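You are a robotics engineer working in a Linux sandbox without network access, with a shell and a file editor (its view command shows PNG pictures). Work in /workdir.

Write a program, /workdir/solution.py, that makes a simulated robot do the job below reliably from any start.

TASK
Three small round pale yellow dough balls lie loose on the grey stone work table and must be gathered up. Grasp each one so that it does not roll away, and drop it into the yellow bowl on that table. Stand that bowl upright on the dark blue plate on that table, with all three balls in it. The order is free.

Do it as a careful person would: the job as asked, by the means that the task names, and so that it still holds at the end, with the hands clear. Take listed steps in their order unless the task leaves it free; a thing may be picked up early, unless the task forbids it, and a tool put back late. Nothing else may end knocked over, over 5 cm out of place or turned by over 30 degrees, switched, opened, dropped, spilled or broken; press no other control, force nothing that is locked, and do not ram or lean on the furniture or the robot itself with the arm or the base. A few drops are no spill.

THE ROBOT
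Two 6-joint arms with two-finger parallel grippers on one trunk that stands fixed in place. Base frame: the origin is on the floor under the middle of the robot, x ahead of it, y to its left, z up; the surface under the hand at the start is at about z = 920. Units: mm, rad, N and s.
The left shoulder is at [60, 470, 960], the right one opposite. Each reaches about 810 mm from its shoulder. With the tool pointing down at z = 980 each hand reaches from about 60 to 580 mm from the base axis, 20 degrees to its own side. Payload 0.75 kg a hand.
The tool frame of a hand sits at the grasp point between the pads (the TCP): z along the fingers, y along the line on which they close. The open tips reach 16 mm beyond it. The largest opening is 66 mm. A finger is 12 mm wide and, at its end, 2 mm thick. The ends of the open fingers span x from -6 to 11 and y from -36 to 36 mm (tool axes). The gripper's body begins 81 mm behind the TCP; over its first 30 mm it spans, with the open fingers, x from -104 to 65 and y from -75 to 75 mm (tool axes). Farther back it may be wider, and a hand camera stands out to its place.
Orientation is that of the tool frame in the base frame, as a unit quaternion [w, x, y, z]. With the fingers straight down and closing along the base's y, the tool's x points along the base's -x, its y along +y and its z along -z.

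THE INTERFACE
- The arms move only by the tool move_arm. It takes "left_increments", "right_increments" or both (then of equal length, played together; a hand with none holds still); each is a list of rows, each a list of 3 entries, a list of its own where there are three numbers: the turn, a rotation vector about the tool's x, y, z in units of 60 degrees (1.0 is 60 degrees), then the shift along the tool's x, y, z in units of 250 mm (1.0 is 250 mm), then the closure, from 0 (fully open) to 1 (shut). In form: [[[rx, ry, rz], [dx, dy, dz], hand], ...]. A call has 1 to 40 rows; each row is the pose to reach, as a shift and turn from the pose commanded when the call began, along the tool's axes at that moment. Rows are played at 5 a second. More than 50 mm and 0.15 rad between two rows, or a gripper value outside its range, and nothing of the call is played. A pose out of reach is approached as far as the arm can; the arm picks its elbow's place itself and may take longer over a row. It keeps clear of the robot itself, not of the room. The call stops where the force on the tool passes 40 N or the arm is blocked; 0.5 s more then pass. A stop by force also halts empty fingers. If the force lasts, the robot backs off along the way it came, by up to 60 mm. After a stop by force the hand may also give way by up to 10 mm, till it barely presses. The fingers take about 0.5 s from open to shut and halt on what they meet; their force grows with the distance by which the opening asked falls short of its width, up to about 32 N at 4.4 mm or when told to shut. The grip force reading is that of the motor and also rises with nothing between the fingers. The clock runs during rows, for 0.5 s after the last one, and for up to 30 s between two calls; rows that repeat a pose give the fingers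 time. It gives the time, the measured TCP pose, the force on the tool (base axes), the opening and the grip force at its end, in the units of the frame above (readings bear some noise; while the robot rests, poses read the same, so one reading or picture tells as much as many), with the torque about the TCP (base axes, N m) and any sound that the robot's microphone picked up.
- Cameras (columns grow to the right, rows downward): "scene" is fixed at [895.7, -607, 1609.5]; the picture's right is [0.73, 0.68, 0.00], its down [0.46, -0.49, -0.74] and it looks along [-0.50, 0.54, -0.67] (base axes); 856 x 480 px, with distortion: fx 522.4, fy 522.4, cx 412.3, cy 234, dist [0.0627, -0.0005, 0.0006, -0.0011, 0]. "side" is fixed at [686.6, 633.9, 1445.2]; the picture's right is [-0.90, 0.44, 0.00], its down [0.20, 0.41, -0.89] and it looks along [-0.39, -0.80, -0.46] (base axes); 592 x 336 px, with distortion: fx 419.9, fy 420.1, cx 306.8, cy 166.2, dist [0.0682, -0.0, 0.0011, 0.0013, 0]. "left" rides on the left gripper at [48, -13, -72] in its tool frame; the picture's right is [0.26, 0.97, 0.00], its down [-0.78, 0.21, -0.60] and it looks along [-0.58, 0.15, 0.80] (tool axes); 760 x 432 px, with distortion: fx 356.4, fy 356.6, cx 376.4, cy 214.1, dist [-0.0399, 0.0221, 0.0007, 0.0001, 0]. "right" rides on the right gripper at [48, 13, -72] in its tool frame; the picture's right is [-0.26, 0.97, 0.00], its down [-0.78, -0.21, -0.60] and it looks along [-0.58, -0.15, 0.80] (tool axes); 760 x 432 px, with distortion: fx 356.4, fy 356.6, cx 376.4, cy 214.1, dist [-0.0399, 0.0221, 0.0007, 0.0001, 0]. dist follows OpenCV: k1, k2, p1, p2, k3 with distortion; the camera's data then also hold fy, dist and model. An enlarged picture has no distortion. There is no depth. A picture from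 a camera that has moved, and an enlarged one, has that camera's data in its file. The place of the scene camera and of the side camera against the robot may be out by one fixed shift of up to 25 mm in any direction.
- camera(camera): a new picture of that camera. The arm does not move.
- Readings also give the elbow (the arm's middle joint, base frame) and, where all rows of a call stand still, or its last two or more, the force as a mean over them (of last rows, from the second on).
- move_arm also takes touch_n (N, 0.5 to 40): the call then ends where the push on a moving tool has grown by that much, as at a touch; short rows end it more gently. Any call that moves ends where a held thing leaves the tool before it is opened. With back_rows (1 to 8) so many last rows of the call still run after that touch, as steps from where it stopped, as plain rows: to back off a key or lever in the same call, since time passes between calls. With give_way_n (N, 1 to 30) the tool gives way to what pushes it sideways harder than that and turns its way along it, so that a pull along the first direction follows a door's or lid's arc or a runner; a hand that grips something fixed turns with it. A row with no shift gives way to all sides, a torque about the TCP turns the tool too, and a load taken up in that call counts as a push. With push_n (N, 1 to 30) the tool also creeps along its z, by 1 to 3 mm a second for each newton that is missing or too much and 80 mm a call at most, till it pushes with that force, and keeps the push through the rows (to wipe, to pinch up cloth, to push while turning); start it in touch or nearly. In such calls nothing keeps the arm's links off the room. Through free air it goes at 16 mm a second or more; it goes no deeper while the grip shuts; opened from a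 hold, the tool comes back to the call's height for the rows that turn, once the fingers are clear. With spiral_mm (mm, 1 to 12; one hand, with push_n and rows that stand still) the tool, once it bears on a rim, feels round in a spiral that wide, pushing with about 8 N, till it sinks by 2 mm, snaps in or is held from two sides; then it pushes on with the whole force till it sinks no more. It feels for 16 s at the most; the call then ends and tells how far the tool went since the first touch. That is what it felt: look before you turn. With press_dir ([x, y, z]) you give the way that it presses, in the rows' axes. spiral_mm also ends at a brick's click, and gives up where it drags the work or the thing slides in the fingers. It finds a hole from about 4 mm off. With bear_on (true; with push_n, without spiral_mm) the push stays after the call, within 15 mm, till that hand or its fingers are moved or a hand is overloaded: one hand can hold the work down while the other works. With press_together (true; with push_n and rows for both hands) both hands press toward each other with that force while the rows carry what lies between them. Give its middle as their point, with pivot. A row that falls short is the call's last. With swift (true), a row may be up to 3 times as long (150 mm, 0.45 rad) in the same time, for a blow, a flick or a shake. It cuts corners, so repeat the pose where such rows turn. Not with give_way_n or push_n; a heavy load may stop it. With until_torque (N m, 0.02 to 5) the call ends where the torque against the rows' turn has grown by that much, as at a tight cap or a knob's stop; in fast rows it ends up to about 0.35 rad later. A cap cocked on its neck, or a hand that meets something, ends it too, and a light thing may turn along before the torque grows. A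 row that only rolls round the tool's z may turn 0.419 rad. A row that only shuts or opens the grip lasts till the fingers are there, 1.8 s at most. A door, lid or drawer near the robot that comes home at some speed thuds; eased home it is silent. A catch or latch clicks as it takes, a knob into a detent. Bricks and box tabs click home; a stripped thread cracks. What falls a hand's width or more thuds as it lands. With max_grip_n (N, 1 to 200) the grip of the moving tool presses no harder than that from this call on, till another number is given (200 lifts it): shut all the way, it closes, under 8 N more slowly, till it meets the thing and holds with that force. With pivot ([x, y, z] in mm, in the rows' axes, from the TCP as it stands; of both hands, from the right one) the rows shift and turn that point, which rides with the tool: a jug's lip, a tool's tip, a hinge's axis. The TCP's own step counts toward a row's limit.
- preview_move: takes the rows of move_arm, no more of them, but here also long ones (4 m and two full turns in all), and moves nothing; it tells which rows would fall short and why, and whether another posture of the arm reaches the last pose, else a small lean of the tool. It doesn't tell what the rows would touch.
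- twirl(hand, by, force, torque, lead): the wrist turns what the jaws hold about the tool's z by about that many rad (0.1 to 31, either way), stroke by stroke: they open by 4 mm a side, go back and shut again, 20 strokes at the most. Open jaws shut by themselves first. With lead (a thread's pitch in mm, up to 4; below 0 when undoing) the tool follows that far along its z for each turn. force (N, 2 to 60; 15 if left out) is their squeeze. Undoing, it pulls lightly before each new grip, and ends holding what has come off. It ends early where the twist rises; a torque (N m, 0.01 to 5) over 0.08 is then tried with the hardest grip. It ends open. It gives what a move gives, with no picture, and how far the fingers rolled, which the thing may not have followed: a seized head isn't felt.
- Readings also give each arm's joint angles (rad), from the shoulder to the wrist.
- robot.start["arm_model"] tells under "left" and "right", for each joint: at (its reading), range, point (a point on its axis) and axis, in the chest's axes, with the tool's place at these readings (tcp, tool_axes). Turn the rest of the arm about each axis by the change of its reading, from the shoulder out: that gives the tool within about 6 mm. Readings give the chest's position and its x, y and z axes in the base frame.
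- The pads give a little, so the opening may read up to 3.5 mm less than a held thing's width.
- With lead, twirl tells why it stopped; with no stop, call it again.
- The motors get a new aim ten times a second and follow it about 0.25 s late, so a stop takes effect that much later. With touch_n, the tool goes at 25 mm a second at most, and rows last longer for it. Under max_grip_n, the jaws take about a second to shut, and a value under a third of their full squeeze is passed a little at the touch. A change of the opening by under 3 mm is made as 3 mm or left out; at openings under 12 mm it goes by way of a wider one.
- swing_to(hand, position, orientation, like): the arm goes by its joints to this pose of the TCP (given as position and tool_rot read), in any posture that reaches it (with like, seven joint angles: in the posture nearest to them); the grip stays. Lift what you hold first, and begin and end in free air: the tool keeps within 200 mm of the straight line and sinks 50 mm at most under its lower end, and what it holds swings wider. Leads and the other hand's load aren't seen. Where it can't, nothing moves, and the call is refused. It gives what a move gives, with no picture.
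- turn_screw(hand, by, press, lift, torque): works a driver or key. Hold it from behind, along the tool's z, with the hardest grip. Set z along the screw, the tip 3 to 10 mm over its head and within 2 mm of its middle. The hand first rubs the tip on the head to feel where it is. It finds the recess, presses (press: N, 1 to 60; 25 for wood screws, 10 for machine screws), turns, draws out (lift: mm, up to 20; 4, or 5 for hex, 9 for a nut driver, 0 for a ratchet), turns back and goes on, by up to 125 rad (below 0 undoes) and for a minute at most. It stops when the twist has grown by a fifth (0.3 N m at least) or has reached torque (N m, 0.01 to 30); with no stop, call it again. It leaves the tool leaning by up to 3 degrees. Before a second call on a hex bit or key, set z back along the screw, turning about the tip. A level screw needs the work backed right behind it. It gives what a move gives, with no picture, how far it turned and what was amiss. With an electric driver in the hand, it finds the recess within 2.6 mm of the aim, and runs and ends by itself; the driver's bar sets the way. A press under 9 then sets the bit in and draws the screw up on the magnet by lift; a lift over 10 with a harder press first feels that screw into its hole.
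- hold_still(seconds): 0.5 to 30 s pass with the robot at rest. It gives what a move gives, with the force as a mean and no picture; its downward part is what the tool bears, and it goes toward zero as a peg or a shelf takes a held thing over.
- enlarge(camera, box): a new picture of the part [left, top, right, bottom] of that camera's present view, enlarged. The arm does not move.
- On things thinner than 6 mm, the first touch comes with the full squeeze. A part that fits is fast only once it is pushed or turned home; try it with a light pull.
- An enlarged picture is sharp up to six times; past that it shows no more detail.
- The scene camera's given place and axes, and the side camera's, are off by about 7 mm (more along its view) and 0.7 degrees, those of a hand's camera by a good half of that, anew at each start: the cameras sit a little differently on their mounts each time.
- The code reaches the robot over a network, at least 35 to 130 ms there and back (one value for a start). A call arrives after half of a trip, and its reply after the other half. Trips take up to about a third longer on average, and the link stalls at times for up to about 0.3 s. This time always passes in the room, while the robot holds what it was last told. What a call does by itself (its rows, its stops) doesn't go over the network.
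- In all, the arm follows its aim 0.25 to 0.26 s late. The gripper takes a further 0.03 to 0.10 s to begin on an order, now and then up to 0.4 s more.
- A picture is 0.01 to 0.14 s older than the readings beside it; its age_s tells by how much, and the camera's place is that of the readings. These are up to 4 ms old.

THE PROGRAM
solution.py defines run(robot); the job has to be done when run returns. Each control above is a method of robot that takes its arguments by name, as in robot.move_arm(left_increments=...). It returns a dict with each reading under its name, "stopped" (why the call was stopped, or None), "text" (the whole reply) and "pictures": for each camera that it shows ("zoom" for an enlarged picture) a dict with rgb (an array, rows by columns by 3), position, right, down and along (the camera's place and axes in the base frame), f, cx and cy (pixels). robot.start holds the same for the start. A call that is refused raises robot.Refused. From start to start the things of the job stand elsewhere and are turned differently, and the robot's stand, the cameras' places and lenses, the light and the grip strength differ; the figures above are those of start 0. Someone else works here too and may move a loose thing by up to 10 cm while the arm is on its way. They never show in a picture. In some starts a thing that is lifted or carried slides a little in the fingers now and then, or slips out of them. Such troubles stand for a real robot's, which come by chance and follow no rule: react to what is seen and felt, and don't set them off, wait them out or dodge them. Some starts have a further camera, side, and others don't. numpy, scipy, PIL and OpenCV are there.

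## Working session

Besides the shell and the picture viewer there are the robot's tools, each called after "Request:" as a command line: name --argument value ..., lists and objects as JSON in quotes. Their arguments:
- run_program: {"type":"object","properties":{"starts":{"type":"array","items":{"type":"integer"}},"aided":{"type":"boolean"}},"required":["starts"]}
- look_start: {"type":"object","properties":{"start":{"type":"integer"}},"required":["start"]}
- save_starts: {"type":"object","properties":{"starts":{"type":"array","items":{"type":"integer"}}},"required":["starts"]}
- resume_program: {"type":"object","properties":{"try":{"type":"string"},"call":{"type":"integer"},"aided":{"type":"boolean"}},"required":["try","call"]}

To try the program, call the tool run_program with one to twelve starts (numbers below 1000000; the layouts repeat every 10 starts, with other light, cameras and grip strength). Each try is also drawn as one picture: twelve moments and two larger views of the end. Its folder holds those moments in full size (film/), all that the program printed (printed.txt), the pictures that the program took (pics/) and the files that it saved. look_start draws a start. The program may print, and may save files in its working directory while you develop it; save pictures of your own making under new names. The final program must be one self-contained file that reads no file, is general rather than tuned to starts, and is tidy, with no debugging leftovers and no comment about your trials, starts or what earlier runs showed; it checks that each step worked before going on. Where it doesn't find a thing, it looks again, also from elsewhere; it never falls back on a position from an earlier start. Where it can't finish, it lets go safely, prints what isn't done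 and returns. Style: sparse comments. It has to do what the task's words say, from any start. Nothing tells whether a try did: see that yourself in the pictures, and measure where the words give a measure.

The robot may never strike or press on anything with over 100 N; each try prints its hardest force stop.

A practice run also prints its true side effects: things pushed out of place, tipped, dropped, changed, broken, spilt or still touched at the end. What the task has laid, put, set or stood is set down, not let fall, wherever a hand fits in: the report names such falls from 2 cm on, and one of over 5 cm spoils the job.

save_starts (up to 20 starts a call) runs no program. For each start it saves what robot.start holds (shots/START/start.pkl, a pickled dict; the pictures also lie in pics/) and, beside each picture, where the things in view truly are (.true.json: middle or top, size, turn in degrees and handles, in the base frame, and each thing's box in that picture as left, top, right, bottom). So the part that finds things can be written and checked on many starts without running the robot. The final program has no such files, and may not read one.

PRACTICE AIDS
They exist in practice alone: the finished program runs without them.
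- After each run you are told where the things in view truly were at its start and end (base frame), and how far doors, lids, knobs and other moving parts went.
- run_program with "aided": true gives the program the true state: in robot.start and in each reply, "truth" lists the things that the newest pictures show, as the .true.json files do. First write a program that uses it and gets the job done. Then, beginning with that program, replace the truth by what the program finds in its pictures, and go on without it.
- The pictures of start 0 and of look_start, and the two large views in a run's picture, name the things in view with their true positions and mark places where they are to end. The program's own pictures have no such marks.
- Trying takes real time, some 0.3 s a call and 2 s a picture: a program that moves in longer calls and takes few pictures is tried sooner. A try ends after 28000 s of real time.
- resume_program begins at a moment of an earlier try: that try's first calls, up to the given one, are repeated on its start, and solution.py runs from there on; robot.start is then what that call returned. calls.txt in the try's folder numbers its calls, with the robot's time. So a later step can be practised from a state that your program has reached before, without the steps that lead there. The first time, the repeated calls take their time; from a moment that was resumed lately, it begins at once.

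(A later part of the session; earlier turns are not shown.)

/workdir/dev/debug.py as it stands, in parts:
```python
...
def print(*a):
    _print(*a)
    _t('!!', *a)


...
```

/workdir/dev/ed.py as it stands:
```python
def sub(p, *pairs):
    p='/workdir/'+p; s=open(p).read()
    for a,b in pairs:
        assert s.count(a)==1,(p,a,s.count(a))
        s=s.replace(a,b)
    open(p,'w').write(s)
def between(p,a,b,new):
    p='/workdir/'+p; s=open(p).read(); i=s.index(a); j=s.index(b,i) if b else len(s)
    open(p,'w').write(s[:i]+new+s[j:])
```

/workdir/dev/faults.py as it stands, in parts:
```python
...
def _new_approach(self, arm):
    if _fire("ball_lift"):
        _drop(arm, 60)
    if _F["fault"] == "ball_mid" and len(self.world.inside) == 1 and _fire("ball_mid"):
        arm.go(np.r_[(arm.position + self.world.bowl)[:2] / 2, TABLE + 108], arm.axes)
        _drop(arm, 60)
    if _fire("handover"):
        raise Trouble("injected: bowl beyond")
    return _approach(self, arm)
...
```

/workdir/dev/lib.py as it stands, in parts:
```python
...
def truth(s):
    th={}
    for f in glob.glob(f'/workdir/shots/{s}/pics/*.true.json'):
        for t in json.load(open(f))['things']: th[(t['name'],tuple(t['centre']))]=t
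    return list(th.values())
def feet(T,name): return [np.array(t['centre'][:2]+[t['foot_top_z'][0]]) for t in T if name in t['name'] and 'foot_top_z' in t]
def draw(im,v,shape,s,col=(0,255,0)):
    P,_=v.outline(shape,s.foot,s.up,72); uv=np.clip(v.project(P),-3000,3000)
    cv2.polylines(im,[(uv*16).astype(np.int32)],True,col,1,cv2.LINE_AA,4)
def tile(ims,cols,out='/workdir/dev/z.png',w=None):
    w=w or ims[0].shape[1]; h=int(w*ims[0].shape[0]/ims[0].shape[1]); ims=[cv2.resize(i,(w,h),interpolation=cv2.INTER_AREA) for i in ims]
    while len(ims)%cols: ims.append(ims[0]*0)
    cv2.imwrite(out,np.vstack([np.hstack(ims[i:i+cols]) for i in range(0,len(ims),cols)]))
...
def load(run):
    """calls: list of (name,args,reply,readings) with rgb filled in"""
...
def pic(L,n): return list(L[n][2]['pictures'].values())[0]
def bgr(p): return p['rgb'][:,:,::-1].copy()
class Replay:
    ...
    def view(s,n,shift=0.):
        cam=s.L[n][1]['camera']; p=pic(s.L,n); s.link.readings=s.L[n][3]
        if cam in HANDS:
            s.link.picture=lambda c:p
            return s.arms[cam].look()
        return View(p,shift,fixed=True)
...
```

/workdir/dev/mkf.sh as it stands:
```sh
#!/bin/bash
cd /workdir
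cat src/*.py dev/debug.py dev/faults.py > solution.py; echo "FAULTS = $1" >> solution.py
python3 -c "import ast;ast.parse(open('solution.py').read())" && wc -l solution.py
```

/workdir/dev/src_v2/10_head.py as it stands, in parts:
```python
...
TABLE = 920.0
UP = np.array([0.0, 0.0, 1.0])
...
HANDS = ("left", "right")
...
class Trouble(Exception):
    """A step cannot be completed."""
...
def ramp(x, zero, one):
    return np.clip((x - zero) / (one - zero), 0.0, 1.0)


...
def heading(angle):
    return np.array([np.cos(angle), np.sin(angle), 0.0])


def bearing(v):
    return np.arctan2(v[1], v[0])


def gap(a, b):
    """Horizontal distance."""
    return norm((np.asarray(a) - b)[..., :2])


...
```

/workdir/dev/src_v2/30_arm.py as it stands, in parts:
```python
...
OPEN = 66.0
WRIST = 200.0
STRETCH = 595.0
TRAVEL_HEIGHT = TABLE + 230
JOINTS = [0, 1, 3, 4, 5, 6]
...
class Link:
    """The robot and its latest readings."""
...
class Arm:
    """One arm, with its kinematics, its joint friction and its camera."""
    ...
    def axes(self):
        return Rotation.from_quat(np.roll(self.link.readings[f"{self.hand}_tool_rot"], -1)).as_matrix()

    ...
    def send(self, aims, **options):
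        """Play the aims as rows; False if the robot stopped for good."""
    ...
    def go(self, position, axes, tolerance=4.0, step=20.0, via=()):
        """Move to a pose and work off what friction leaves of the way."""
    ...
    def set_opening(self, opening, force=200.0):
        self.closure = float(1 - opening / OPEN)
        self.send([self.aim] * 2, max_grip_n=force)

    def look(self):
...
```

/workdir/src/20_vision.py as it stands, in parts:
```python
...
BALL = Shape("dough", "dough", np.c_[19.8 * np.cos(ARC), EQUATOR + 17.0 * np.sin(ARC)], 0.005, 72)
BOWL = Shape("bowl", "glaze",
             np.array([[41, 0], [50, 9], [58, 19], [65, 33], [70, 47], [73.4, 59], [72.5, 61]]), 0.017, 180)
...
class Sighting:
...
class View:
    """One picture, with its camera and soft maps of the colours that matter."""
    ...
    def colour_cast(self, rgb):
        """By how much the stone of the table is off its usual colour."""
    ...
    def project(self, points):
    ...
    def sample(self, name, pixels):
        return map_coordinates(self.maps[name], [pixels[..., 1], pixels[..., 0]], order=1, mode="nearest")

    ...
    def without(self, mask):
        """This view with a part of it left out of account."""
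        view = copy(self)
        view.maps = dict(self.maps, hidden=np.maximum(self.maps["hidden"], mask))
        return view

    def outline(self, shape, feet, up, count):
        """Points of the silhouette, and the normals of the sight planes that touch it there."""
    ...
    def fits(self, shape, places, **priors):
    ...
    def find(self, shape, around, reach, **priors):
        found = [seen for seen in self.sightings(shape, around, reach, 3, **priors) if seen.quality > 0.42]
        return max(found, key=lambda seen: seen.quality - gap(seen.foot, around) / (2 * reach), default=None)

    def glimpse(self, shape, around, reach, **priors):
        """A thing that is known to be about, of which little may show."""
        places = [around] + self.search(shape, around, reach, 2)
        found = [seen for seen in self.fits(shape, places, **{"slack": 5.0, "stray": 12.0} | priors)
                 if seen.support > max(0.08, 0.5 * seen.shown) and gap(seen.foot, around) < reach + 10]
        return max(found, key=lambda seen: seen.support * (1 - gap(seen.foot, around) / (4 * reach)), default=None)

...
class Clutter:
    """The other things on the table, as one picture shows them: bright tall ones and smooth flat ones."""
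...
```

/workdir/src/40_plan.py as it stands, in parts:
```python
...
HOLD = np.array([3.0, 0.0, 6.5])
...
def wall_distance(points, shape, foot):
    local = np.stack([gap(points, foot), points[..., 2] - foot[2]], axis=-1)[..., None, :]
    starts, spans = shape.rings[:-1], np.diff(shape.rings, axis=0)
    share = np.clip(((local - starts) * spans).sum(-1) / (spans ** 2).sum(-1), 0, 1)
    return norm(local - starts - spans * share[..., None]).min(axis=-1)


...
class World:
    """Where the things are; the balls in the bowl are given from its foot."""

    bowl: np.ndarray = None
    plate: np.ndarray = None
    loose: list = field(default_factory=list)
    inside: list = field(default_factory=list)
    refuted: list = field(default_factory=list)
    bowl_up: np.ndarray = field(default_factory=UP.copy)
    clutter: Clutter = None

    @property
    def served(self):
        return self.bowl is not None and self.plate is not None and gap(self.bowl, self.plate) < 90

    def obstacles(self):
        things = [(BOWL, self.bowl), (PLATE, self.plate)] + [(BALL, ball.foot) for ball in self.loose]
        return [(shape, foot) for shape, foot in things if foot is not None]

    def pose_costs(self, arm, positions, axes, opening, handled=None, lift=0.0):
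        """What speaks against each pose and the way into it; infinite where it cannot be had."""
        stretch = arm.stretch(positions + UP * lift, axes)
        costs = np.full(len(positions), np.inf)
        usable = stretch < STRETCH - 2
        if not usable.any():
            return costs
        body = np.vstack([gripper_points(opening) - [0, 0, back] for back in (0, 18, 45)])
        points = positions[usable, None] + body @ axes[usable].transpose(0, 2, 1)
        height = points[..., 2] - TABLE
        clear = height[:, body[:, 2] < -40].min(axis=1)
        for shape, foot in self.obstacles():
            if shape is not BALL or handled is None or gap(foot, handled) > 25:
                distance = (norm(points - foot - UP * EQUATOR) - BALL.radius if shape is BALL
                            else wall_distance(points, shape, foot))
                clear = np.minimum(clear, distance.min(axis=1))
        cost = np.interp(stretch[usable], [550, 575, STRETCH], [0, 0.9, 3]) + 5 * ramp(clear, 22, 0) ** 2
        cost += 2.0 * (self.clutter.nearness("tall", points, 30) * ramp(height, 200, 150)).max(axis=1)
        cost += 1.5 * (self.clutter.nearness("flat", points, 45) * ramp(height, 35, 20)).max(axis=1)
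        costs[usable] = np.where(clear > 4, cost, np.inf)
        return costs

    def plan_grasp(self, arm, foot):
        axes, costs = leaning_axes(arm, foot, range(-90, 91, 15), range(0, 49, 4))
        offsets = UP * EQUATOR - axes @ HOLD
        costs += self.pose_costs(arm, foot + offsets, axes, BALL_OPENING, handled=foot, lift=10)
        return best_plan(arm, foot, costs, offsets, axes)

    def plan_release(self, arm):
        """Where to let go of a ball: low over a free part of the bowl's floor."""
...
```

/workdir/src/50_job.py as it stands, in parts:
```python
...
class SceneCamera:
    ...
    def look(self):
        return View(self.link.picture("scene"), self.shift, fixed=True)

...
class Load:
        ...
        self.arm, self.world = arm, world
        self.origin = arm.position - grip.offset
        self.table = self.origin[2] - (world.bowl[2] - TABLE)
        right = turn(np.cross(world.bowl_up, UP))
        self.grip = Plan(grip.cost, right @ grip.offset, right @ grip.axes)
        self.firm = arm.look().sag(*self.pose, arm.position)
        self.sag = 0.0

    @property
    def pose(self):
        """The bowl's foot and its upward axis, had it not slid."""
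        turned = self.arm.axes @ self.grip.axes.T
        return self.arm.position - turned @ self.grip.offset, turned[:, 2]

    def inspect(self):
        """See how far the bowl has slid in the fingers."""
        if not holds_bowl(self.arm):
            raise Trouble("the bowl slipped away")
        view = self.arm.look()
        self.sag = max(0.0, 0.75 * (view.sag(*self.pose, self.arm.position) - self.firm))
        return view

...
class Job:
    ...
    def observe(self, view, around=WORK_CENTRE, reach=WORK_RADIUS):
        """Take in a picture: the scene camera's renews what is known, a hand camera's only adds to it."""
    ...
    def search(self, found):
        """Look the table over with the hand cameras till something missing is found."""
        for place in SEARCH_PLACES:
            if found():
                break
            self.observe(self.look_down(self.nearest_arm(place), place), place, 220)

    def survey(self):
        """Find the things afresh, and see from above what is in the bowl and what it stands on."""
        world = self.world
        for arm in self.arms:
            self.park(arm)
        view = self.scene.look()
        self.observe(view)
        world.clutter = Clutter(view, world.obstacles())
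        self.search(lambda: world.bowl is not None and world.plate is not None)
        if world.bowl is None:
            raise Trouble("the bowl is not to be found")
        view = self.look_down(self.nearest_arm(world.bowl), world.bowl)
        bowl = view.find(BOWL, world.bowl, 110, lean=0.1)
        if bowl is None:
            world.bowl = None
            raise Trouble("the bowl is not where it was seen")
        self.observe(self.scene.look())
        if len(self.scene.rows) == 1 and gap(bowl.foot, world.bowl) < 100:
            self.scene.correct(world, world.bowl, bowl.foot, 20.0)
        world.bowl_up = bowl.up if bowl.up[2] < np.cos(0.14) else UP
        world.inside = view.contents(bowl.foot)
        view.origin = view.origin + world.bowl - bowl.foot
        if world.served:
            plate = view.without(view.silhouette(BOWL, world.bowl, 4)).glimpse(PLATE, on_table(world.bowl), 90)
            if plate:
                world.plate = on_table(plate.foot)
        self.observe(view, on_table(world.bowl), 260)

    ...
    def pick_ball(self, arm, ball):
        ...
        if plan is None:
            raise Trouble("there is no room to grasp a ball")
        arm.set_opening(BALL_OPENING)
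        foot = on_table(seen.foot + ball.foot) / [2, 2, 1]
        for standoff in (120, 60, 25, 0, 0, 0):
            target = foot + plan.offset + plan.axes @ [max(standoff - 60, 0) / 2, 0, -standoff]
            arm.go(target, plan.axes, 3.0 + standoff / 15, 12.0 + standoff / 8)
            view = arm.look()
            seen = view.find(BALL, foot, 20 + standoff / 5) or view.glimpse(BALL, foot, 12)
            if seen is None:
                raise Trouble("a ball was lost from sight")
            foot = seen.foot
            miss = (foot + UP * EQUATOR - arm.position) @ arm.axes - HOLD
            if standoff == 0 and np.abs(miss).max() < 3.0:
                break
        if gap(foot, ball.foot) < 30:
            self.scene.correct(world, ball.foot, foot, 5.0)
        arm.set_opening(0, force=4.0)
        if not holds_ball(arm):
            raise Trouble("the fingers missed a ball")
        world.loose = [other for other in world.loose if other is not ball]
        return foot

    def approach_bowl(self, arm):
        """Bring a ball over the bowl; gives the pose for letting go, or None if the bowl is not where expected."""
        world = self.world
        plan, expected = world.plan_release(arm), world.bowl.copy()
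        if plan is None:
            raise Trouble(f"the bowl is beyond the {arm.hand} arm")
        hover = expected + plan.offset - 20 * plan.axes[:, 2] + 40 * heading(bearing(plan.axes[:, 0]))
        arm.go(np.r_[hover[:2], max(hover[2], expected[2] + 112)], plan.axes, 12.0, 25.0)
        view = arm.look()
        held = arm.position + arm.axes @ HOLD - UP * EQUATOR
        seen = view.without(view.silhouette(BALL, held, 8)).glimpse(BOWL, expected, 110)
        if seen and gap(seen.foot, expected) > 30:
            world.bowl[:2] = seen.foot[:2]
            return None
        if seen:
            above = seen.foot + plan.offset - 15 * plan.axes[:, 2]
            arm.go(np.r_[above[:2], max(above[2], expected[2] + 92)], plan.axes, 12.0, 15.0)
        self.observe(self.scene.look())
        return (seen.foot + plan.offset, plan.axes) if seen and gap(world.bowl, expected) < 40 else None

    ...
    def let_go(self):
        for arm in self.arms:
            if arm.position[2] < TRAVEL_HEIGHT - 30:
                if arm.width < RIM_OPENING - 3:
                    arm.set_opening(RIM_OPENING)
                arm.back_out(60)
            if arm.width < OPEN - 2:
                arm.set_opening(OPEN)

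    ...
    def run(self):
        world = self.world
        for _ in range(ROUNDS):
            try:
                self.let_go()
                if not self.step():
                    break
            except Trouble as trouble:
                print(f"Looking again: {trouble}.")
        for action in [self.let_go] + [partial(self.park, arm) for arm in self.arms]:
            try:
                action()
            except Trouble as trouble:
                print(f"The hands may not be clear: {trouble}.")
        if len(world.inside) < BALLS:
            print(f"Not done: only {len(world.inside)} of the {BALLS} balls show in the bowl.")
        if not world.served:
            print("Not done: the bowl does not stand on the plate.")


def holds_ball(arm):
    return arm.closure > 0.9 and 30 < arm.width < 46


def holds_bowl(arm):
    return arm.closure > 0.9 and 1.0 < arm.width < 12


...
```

View /workdir/runs/011_start37/film.png

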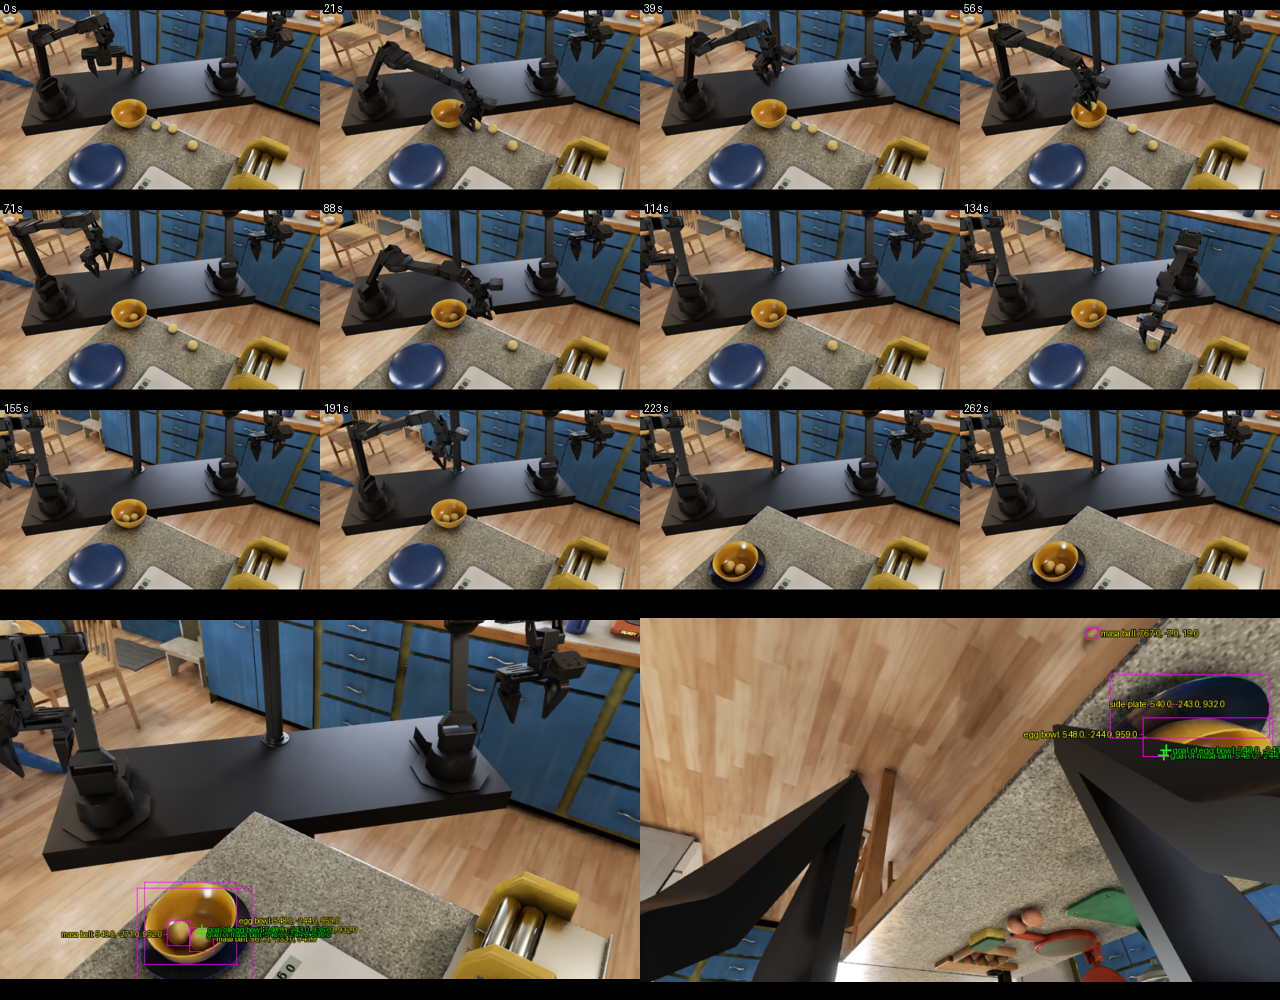

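```bash
cd /workdir/dev && python3 - <<'EOF'
from ed import *
sub('src/30_arm.py',
("""        self.closure = float(1 - opening / OPEN)
        self.send([self.aim] * 2, max_grip_n=force)
""","""        \"\"\"Move the fingers, and wait till they are there or rest on something.\"\"\"
        self.closure = float(1 - opening / OPEN)
        for _ in range(4):
            before = self.width
            self.send([self.aim] * 2, max_grip_n=force)
            if min(abs(self.width - opening), abs(self.width - before)) < 1.5:
                return
"""))
sub('src/50_job.py',
("""        arm.go(np.r_[hover[:2], max(hover[2], expected[2] + 112)], plan.axes, 12.0, 25.0)
""","""        hover[2], via = max(hover[2], expected[2] + 112), []
        if world.plate is not None and gap(arm.position, expected) > 110:
            # Between the things there is table under the ball, not the table's edge.
            via = [(np.r_[(arm.position + expected + world.plate)[:2] / 3, hover[2]], plan.axes)]
        arm.go(hover, plan.axes, 12.0, 25.0, via)
        check_ball(arm)
"""),
("""        if not holds_ball(arm):
            raise Trouble("a ball slipped away")
""","""        check_ball(arm)
"""),
("""        self.observe(self.scene.look())
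        for _ in range(3):
            if pose""","""        check_ball(arm)
        self.observe(self.scene.look())
        for _ in range(3):
            if pose"""),
("""        if not holds_ball(arm):
            raise Trouble("the fingers missed a ball")
""","""        check_ball(arm)
"""),
("""def holds_bowl(arm):""","""def check_ball(arm):
    if not holds_ball(arm):
        raise Trouble("the ball is not in the fingers")


def holds_bowl(arm):"""))
EOF
grep -B10 -m1 "lost from sight" ../runs/011_start37/trace.txt | cut -c1-200; echo; grep -A75 "FAULT" ../runs/011_start33/trace.txt | grep -v "camera\|loose" | cut -c1-200
```

```text
   #12 right go [ 379.8  -13.4 1000. ] miss [ 0.9  1.1 -0.1] 0.2deg tilt 16 w 60.1 F [-11.2 -16.5  -5. ]
      #13 camera {'camera': 'right'}
      find hand ball [388.2  -2.7 922.8] d [-0.6 -1.9  1.6] q 0.81 sup 0.90 lean 1 err [ 0.2 -0.7  2.8]
   #14 right go [384.8  -7.5 967.9] miss [-1.8 -0.8 -0.4] 0.3deg tilt 16 w 60.1 F [1.4 2.1 5.9]
      #15 camera {'camera': 'right'}
      find hand ball [388.8  -2.2 922.4] d [ 0.6  0.5 -0.3] q 0.61 sup 0.86 lean 1 err [ 0.8 -0.2  2.4]
   #16 right go [389.4  -1.3 943.5] miss [0.8 0.  0.7] 0.4deg tilt 16 w 60.1 F [ -8.8 -11.5   0. ]
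      #17 camera {'camera': 'right'}
      find hand ball None near [388.8  -2.2 922.4]
      glimpse hand ball None near [388.8  -2.2 922.4]
!! Looking again: a ball was lost from sight.

!! FAULT off_centre
== set_down after #107 t=155   
   #108 right go [ 492.8 -203.1  998.1] miss [-0.8 -0.3 -3.7] 0.5deg tilt 18 w 3.0 F [23.7 10.5  0.8]
== let_go after #110 t=160
   #111 right opening (30.0,) {} -> 29.9 grip 0.1
   #113 right opening (66.0,) {} -> 65.9 grip 0.1
== survey after #113 t=164
   #114 right go [ 309.9 -469.9 1160. ] miss [-4.2  2.2  4.4] 1.3deg tilt 10 w 65.9 F [ 9.7 -1.2  9.6]
      find scene bowl [ 480.2 -148.6  920. ] d [-29.3  22.5   0. ] q 0.89 sup 0.88 lean 4 err [-14.8 -10.6  -3. ]
      find scene plate [ 505.6 -169.4  920. ] d [-3.9  1.7  0. ] q 0.56 sup 0.42 lean 1 err [-3.4  0.6  0. ]
   #116 right go [ 408.3 -200.8 1150. ] miss [ 2.3 -0.4 -2.2] 0.3deg tilt 10 w 65.9 F [-15.8 -11.7 -15.5]
      find hand bowl [ 501.6 -134.8  940. ] d [14.2  4.9  9. ] q 1.00 sup 0.93 lean 6 err [ 6.6  3.2 17. ]
      find scene bowl [ 480.2 -148.5  920. ] d [-7.3 -8.8  0. ] q 0.87 sup 0.86 lean 5 err [-14.8 -10.5  -3. ]
      find scene plate [ 506.  -169.3  920. ] d [0.4 0.  0. ] q 0.57 sup 0.42 lean 1 err [-3.   0.7  0. ]
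      glimpse hand plate [ 500.4 -176.   919.8] d [ 13.  -36.3  -0.2] q 0.93 sup 0.48 lean 1 err [-8.6 -6.  -0.2]
== pick_bowl after #118 t=171
   #119 right go [ 408.3 -200.8 1150. ] miss [ 1.8 -0.2 -0.7] 0.2deg tilt 10 w 65.9 F [ 0.8 -0.7 -7.9]
   #120 right opening (30.0,) {} -> 29.9 grip 0.0
   #121 right go [ 393.7 -201.6 1098.5] miss [-1.2 -0.2  1.2] 0.1deg tilt 18 w 29.9 F [12.9 10.6  7.5]
      glimpse hand bowl [ 501.1 -136.2  938.9] d [13.7  3.4  7.9] q 1.00 sup 0.53 lean 4 err [ 6.1  1.8 15.9]
   #123 right go [ 437.5 -199.8 1054.2] miss [ 0.3 -0.2 -2. ] 0.3deg tilt 18 w 29.9 F [-11.3  -6.2  -4.1]
      glimpse hand bowl [ 498.8 -137.1  936.3] d [-2.3 -0.9  5.3] q 0.97 sup 0.41 lean 4 err [ 3.8  0.9 13.3]
   #125 right go [ 452.4 -202.9 1024.9] miss [ 0.3  0.8 -0. ] 0.3deg tilt 18 w 29.9 F [1.9 2.  5.7]
      glimpse hand bowl [ 497.  -136.3  935.3] d [-1.8  0.8  4.3] q 0.92 sup 0.37 lean 4 err [ 2.   1.7 12.3]
   #127 right go [ 458.5 -191.8  983.9] miss [-1.1 -0.7 -0.1] 0.3deg tilt 18 w 29.9 F [2.4 0.1 6.8]
   #128 right opening (0,) {} -> 3.0 grip 28.2
== bring_over_plate after #129 t=185 
   #131 right go [ 456.7 -190.3 1026.5] miss [-0.4 -0.4 -2.7] 0.5deg tilt 18 w 3.0 F [ 3.2  1.1 -9.7]
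      sag 13.5 firm -2 pose [ 494.8 -135.5  974.8] err [-6.2  2.5 28.8] [([501.0, -138.0, 990.0], 8)]
   #133 right go [ 456.7 -190.3 1040. ] miss [-1.   0.5 -2.8] 0.3deg tilt 18 w 3.0 F [  1.    0.4 -10.4]
== set_down after #133 t=189   
   #135 right go [ 456.7 -190.3 1012.9] miss [ 1.  -0.6  0. ] 0.3deg tilt 18 w 3.0 F [4.2 2.  3.4]
!! Looking again: the bowl slid in the fingers.
== let_go after #137 t=195
   #138 right opening (30.0,) {} -> 29.9 grip 0.2
   #140 right opening (66.0,) {} -> 65.9 grip 0.0
== survey after #140 t=199
   #141 right go [ 309.9 -469.9 1160. ] miss [-1.8  1.2  1.4] 0.9deg tilt 10 w 65.9 F [10.7  1.9  7.4]
      find scene bowl [ 489.8 -148.2  920. ] d [ -30.2 -148.2    0. ] q 0.87 sup 0.84 lean 4 err [-11.2  -9.2  -5. ]
      find scene plate [ 507.9 -168.4  920. ] d [5.1 6.7 0. ] q 0.55 sup 0.42 lean 0 err [-1.1  1.6  0. ]
   #143 right go [ 417.2 -199.6 1150. ] miss [ 0.3  1.3 -3.1] 0.6deg tilt 10 w 65.9 F [-17.2 -11.9 -15. ]
      find hand bowl [ 506.6 -137.5  941.5] d [ 9.7  1.8 10.5] q 0.98 sup 0.84 lean 5 err [ 5.6  1.5 16.5]
      find scene bowl [ 489.9 -148.3  920. ] d [-7. -9.  0.] q 0.88 sup 0.85 lean 4 err [-11.1  -9.3  -5. ]
      find scene plate [ 508.3 -168.3  920. ] d [0.4 0.1 0. ] q 0.53 sup 0.40 lean 1 err [-0.7  1.7  0. ]
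      glimpse hand plate [ 504.5 -172.5  918.5] d [  7.5 -33.1  -1.5] q 1.00 sup 0.49 lean 0 err [-4.5 -2.5 -1.5]
== pick_bowl after #145 t=205
   #146 right go [ 417.2 -199.7 1150. ] miss [ 0.5 -0.1 -0.4] 0.3deg tilt 10 w 65.9 F [-2.7  0.3 -9. ]
   #147 right opening (30.0,) {} -> 29.9 grip 0.0
   #148 right go [ 402.6 -200.4 1098.5] miss [ 0.2 -0.5  1. ] 0.1deg tilt 18 w 29.9 F [14.8 10.1  8.2]
      glimpse hand bowl [ 506.5 -137.8  939.6] d [9.5 1.6 8.6] q 1.00 sup 0.51 lean 5 err [ 5.5  1.2 14.6]
   #150 right go [ 442.3 -200.7 1054.8] miss [ 0.9 -0.2 -2.1] 0.2deg tilt 18 w 29.9 F [-0.7  0.8  5.6]
      glimpse hand bowl [ 503.7 -138.   937.4] d [-2.8 -0.2  6.4] q 0.94 sup 0.40 lean 4 err [ 2.7  1.  12.4]
   #152 right go [ 456.6 -203.3 1026. ] miss [1.4 0.4 0.8] 0.1deg tilt 18 w 29.9 F [2.8 1.8 7.4]
      glimpse hand bowl [ 502.7 -137.7  936.1] d [-0.9  0.3  5.1] q 0.90 sup 0.36 lean 4 err [ 1.7  1.3 11.1]
   #154 right go [ 463.6 -192.8  984.7] miss [-1.5 -0.6  0.4] 0.1deg tilt 18 w 29.9 F [3.4 0.8 6.6]
   #155 right opening (0,) {} -> 3.0 grip 27.4
```

```bash
cd /workdir/dev && cat > u3.py <<'EOF'
from lib import *
L=load('011_start37'); rp=Replay(L); ims=[]
for n,around,reach in ((15,[388.2,-2.7,922.8],25),(17,[388.8,-2.2,922.4],20)):
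    v=rp.view(n); im=bgr(pic(L,n)); around=np.array(around)
    draw(im,v,BALL,Sighting(around,UP),(0,0,255))
    for s in v.fits(BALL,[around]+v.search(BALL,around,reach,3)):
        print(n,s); draw(im,v,BALL,s)
    pts,nor=v.outline(BALL,around,UP,48); ring=v.project(np.vstack([pts+nor*8,pts+nor*15])); mid=around+UP*15
    core=v.project(np.vstack([mid+(pts-mid)*x for x in (.3,.6,.82)]))
    print({k:round(float(v.sample(k,ring).mean()),2) for k in v.maps}); print({k:round(float(v.sample(k,core).mean()),2) for k in v.maps})
    print(v.colour_cast(cv2.GaussianBlur(pic(L,n)['rgb'].astype(np.float32),(0,0),1))*100)
    ims+=[im,cv2.cvtColor((v.maps['dough']*255).astype(np.uint8),cv2.COLOR_GRAY2BGR)]
tile(ims,2,w=700)
EOF
python3 u3.py
```

```text
15 Sighting(foot=array([388.8,  -2.2, 922.4]), up=array([-0., -0.,  1.]), support=np.float64(0.8611111111111112), shown=np.float64(1.0), quality=np.float64(0.60977635250102))
15 Sighting(foot=array([388.8,  -2.2, 922.4]), up=array([-0., -0.,  1.]), support=np.float64(0.8611111111111112), shown=np.float64(1.0), quality=np.float64(0.6097684612354154))
{'light': 5.04, 'gold': 0.3, 'red': 0.16, 'dough': 0.09, 'bowl': 0.3, 'glaze': 0.37, 'plate': 0.01, 'stone': 0.6, 'hidden': 0.08}
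{'light': 5.15, 'gold': 0.29, 'red': 0.17, 'dough': 0.99, 'bowl': 0.01, 'glaze': 0.78, 'plate': 0.0, 'stone': 0.05, 'hidden': 0.0}
[-1.8  0.  -1.7]
17 Sighting(foot=array([389.6,  -1.5, 921.3]), up=array([-0., -0.,  1.]), support=np.float64(0.5), shown=np.float64(1.0), quality=np.float64(0.22371929032244434))
17 Sighting(foot=array([390.,  -1., 921.]), up=array([-0., -0.,  1.]), support=np.float64(0.5), shown=np.float64(1.0), quality=np.float64(0.24348800397505715))
{'light': 4.99, 'gold': 0.38, 'red': 0.21, 'dough': 0.15, 'bowl': 0.44, 'glaze': 0.53, 'plate': 0.01, 'stone': 0.33, 'hidden': 0.21}
{'light': 5.14, 'gold': 0.41, 'red': 0.22, 'dough': 0.71, 'bowl': 0.31, 'glaze': 0.82, 'plate': 0.0, 'stone': 0.05, 'hidden': 0.0}
[-1.8  0.  -2.7]
```

View /workdir/dev/z.png

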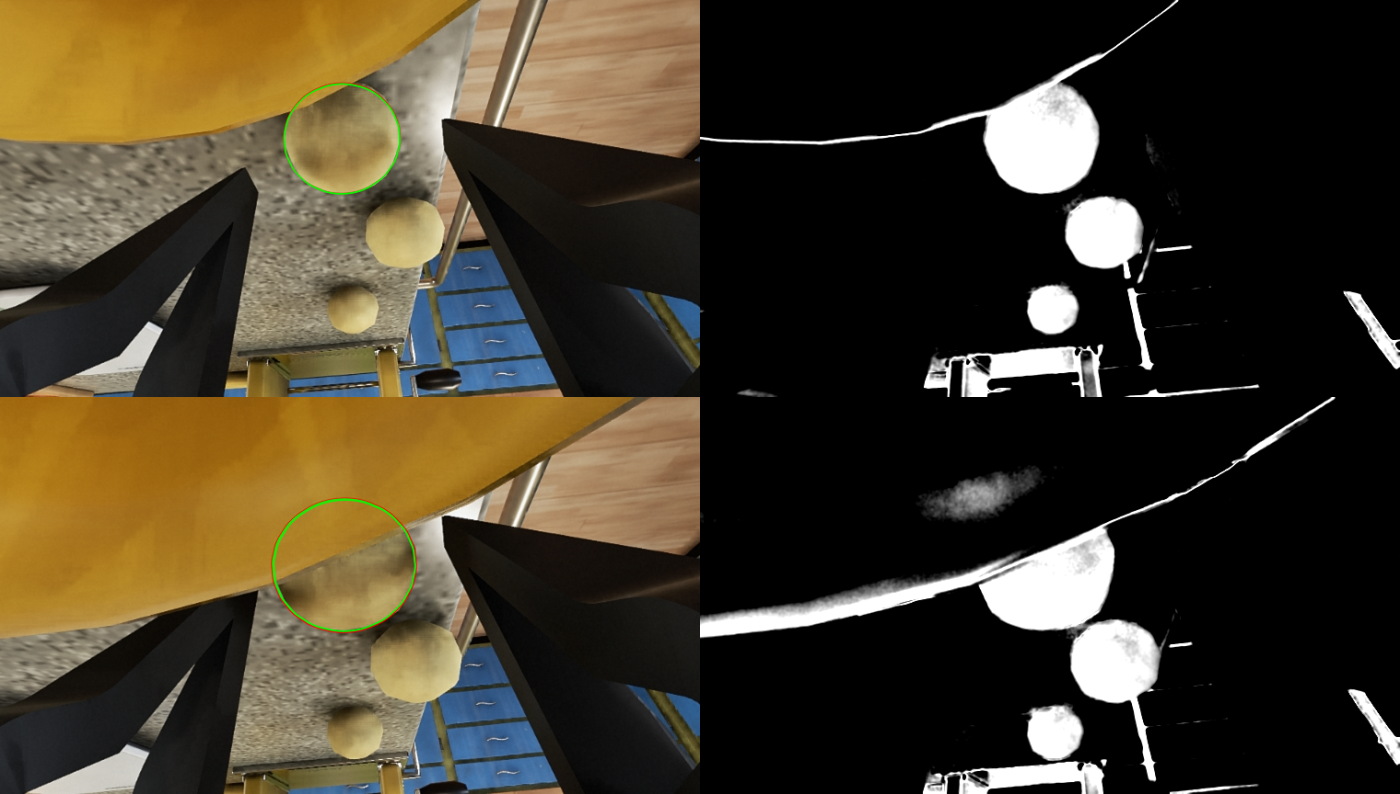

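```bash
cd /workdir/dev && python3 - <<'EOF'
from ed import *
sub('src/50_job.py',
("""            seen = view.find(BALL, foot, 20 + standoff / 5) or view.glimpse(BALL, foot, 12)
""","""            behind_bowl = cv2.dilate(ramp(view.maps["gold"], 0.6, 0.7), np.ones((15, 15)))
            seen = view.find(BALL, foot, 20 + standoff / 5) or view.without(behind_bowl).glimpse(BALL, foot, 12)
"""),
("""                print(f"Looking again: {trouble}.")
""","""                print(f"Looking again: {trouble}.")
                world.mishaps += [(arm.position, arm.axes) for arm in self.arms if arm.low]
"""),
("            if arm.position[2] < TRAVEL_HEIGHT - 30:\n","            if arm.low:\n"))
sub('src/30_arm.py',
("""    @property
    def joints(self):""","""    @property
    def low(self):
        return self.position[2] < TRAVEL_HEIGHT - 30

    @property
    def joints(self):"""),
("""WRIST = 200.0
""","""WRIST = 200.0
EYE = np.array([48.0, 0.0, -72.0])
"""))
sub('src/40_plan.py',
("""    refuted: list = field(default_factory=list)
""","""    refuted: list = field(default_factory=list)
    mishaps: list = field(default_factory=list)
"""),
("""        costs[usable] = np.where(clear > 4, cost, np.inf)
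""","""        costs[usable] = np.where(clear > 4, cost, np.inf)
        for position, tried in self.mishaps:
            costs += (gap(positions, position) < 120) * ramp((axes * tried).sum(axis=(1, 2)), 2.5, 3)
"""),
("""handled=foot, lift=10)
""","""handled=foot, lift=10)
        sight = (foot + offsets)[:, None] + np.linspace(HOLD, EYE, 12) @ axes.transpose(0, 2, 1)
        costs += 1.5 * ramp(wall_distance(sight, BOWL, self.bowl).min(axis=1), 18, 4)
"""))
EOF
cat > u4.py <<'EOF'
from lib import *
for s in range(10):
    T=truth(s); st=pickle.load(open(f'/workdir/shots/{s}/start.pkl','rb'))
    link=Link(types.SimpleNamespace(start=st)); A=[Arm(link,h) for h in HANDS]
    w=World(bowl=feet(T,'bowl')[0],plate=feet(T,'plate')[0],loose=[Sighting(f,UP) for f in feet(T,'ball')]); v=View(st['pictures']['scene'],fixed=True); w.clutter=Clutter(v,w.obstacles())
    o=[]
    for a in A:
        r=w.plan_release(a); o.append(f"{a.hand} rel {r.cost if r else -1:.1f}:")
        for b in w.loose:
            p=w.plan_grasp(a,b.foot)
            o.append('-' if p is None else '%.1f(t%.0f s%.0f)'%(p.cost,np.degrees(np.arccos(-p.axes[2,2])),np.degrees(bearing(-p.axes[:,0])-bearing(b.foot-a.shoulder))))
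    print(s,*o)
L=load('011_start37'); rp=Replay(L); view=rp.view(17)
print(view.without(cv2.dilate(ramp(view.maps["gold"], 0.6, 0.7), np.ones((15, 15)))).glimpse(BALL,np.array([388.8,-2.2,922.4]),12))
L=load('009_start11'); rp=Replay(L); view=rp.view(13)
print(view.without(cv2.dilate(ramp(view.maps["gold"], 0.6, 0.7), np.ones((15, 15)))).glimpse(BALL,np.array([551.6,-30.1,914.3]),12))
EOF
python3 u4.py
```

```text
0 left rel 4.8: 0.0(t16 s0) 0.0(t12 s-0) 1.1(t40 s15) right rel 2.3: - 2.7(t24 s-30) 2.6(t48 s0)
1 left rel 3.7: 1.8(t36 s0) 0.1(t24 s-15) 3.2(t48 s15) right rel 0.3: - 1.7(t8 s15) 0.8(t40 s15)
2 left rel 0.3: 2.6(t28 s45) 0.0(t12 s-0) 0.5(t32 s45) right rel 0.7: - - -
3 left rel 1.8: 1.2(t44 s-30) 0.0(t12 s-15) 0.6(t28 s-15) right rel 0.3: 3.3(t40 s-15) 3.0(t48 s-30) 4.7(t36 s60)
4 left rel 4.8: 2.2(t48 s-15) 1.9(t40 s-15) - right rel 2.4: 3.5(t36 s0) 6.6(t20 s15) 2.8(t48 s15)
5 left rel 3.4: 1.0(t32 s-15) 0.1(t28 s-0) 1.9(t48 s-30) right rel 0.3: - 4.4(t28 s-30) 3.8(t48 s15)
6 left rel 3.8: 0.1(t16 s45) 0.1(t20 s-45) 0.6(t32 s-15) right rel 2.3: 6.0(t48 s30) - -
7 left rel 2.7: 0.0(t20 s0) 0.9(t20 s-30) 0.3(t12 s-30) right rel 0.3: - 2.8(t12 s-0) 1.2(t32 s-0)
8 left rel 4.4: 0.9(t32 s90) 0.0(t4 s-15) 1.7(t36 s30) right rel 0.3: 1.9(t36 s-15) 0.1(t24 s0) 1.1(t32 s-15)
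9 left rel 2.3: 0.1(t28 s0) 0.2(t16 s-60) 0.0(t12 s0) right rel 3.7: - - -
Sighting(foot=array([390.1,  -0.8, 920.9]), up=array([-0.,  0.,  1.]), support=np.float64(0.4861111111111111), shown=np.float64(0.5833333333333334), quality=np.float64(0.9121091622566808))
None
```

```bash
cd /workdir/dev && python3 - <<'EOF'
from ed import *
sub('dev/faults.py',
("""        arm.go(np.r_[(arm.position + self.world.bowl)[:2] / 2, TABLE + 108], arm.axes)
""","""        mid = np.r_[(arm.position + self.world.bowl + self.world.plate)[:2] / 3, TABLE + 112]
        rim = np.r_[(self.world.bowl + 87 * heading(bearing(mid - self.world.bowl)))[:2], TABLE + 112]
        arm.go(rim, arm.axes, via=[(mid, arm.axes)])
"""))
EOF
./mkf.sh "{0:'ball_mid',1:'bowl_near',2:'ball_mid',3:'ball_mid',4:'bowl_rim',5:'handover',6:'bowl_rim2',7:'ball_mid',8:'bowl_rim',9:'ball_lift'}"
```

```text
1416 solution.py
```

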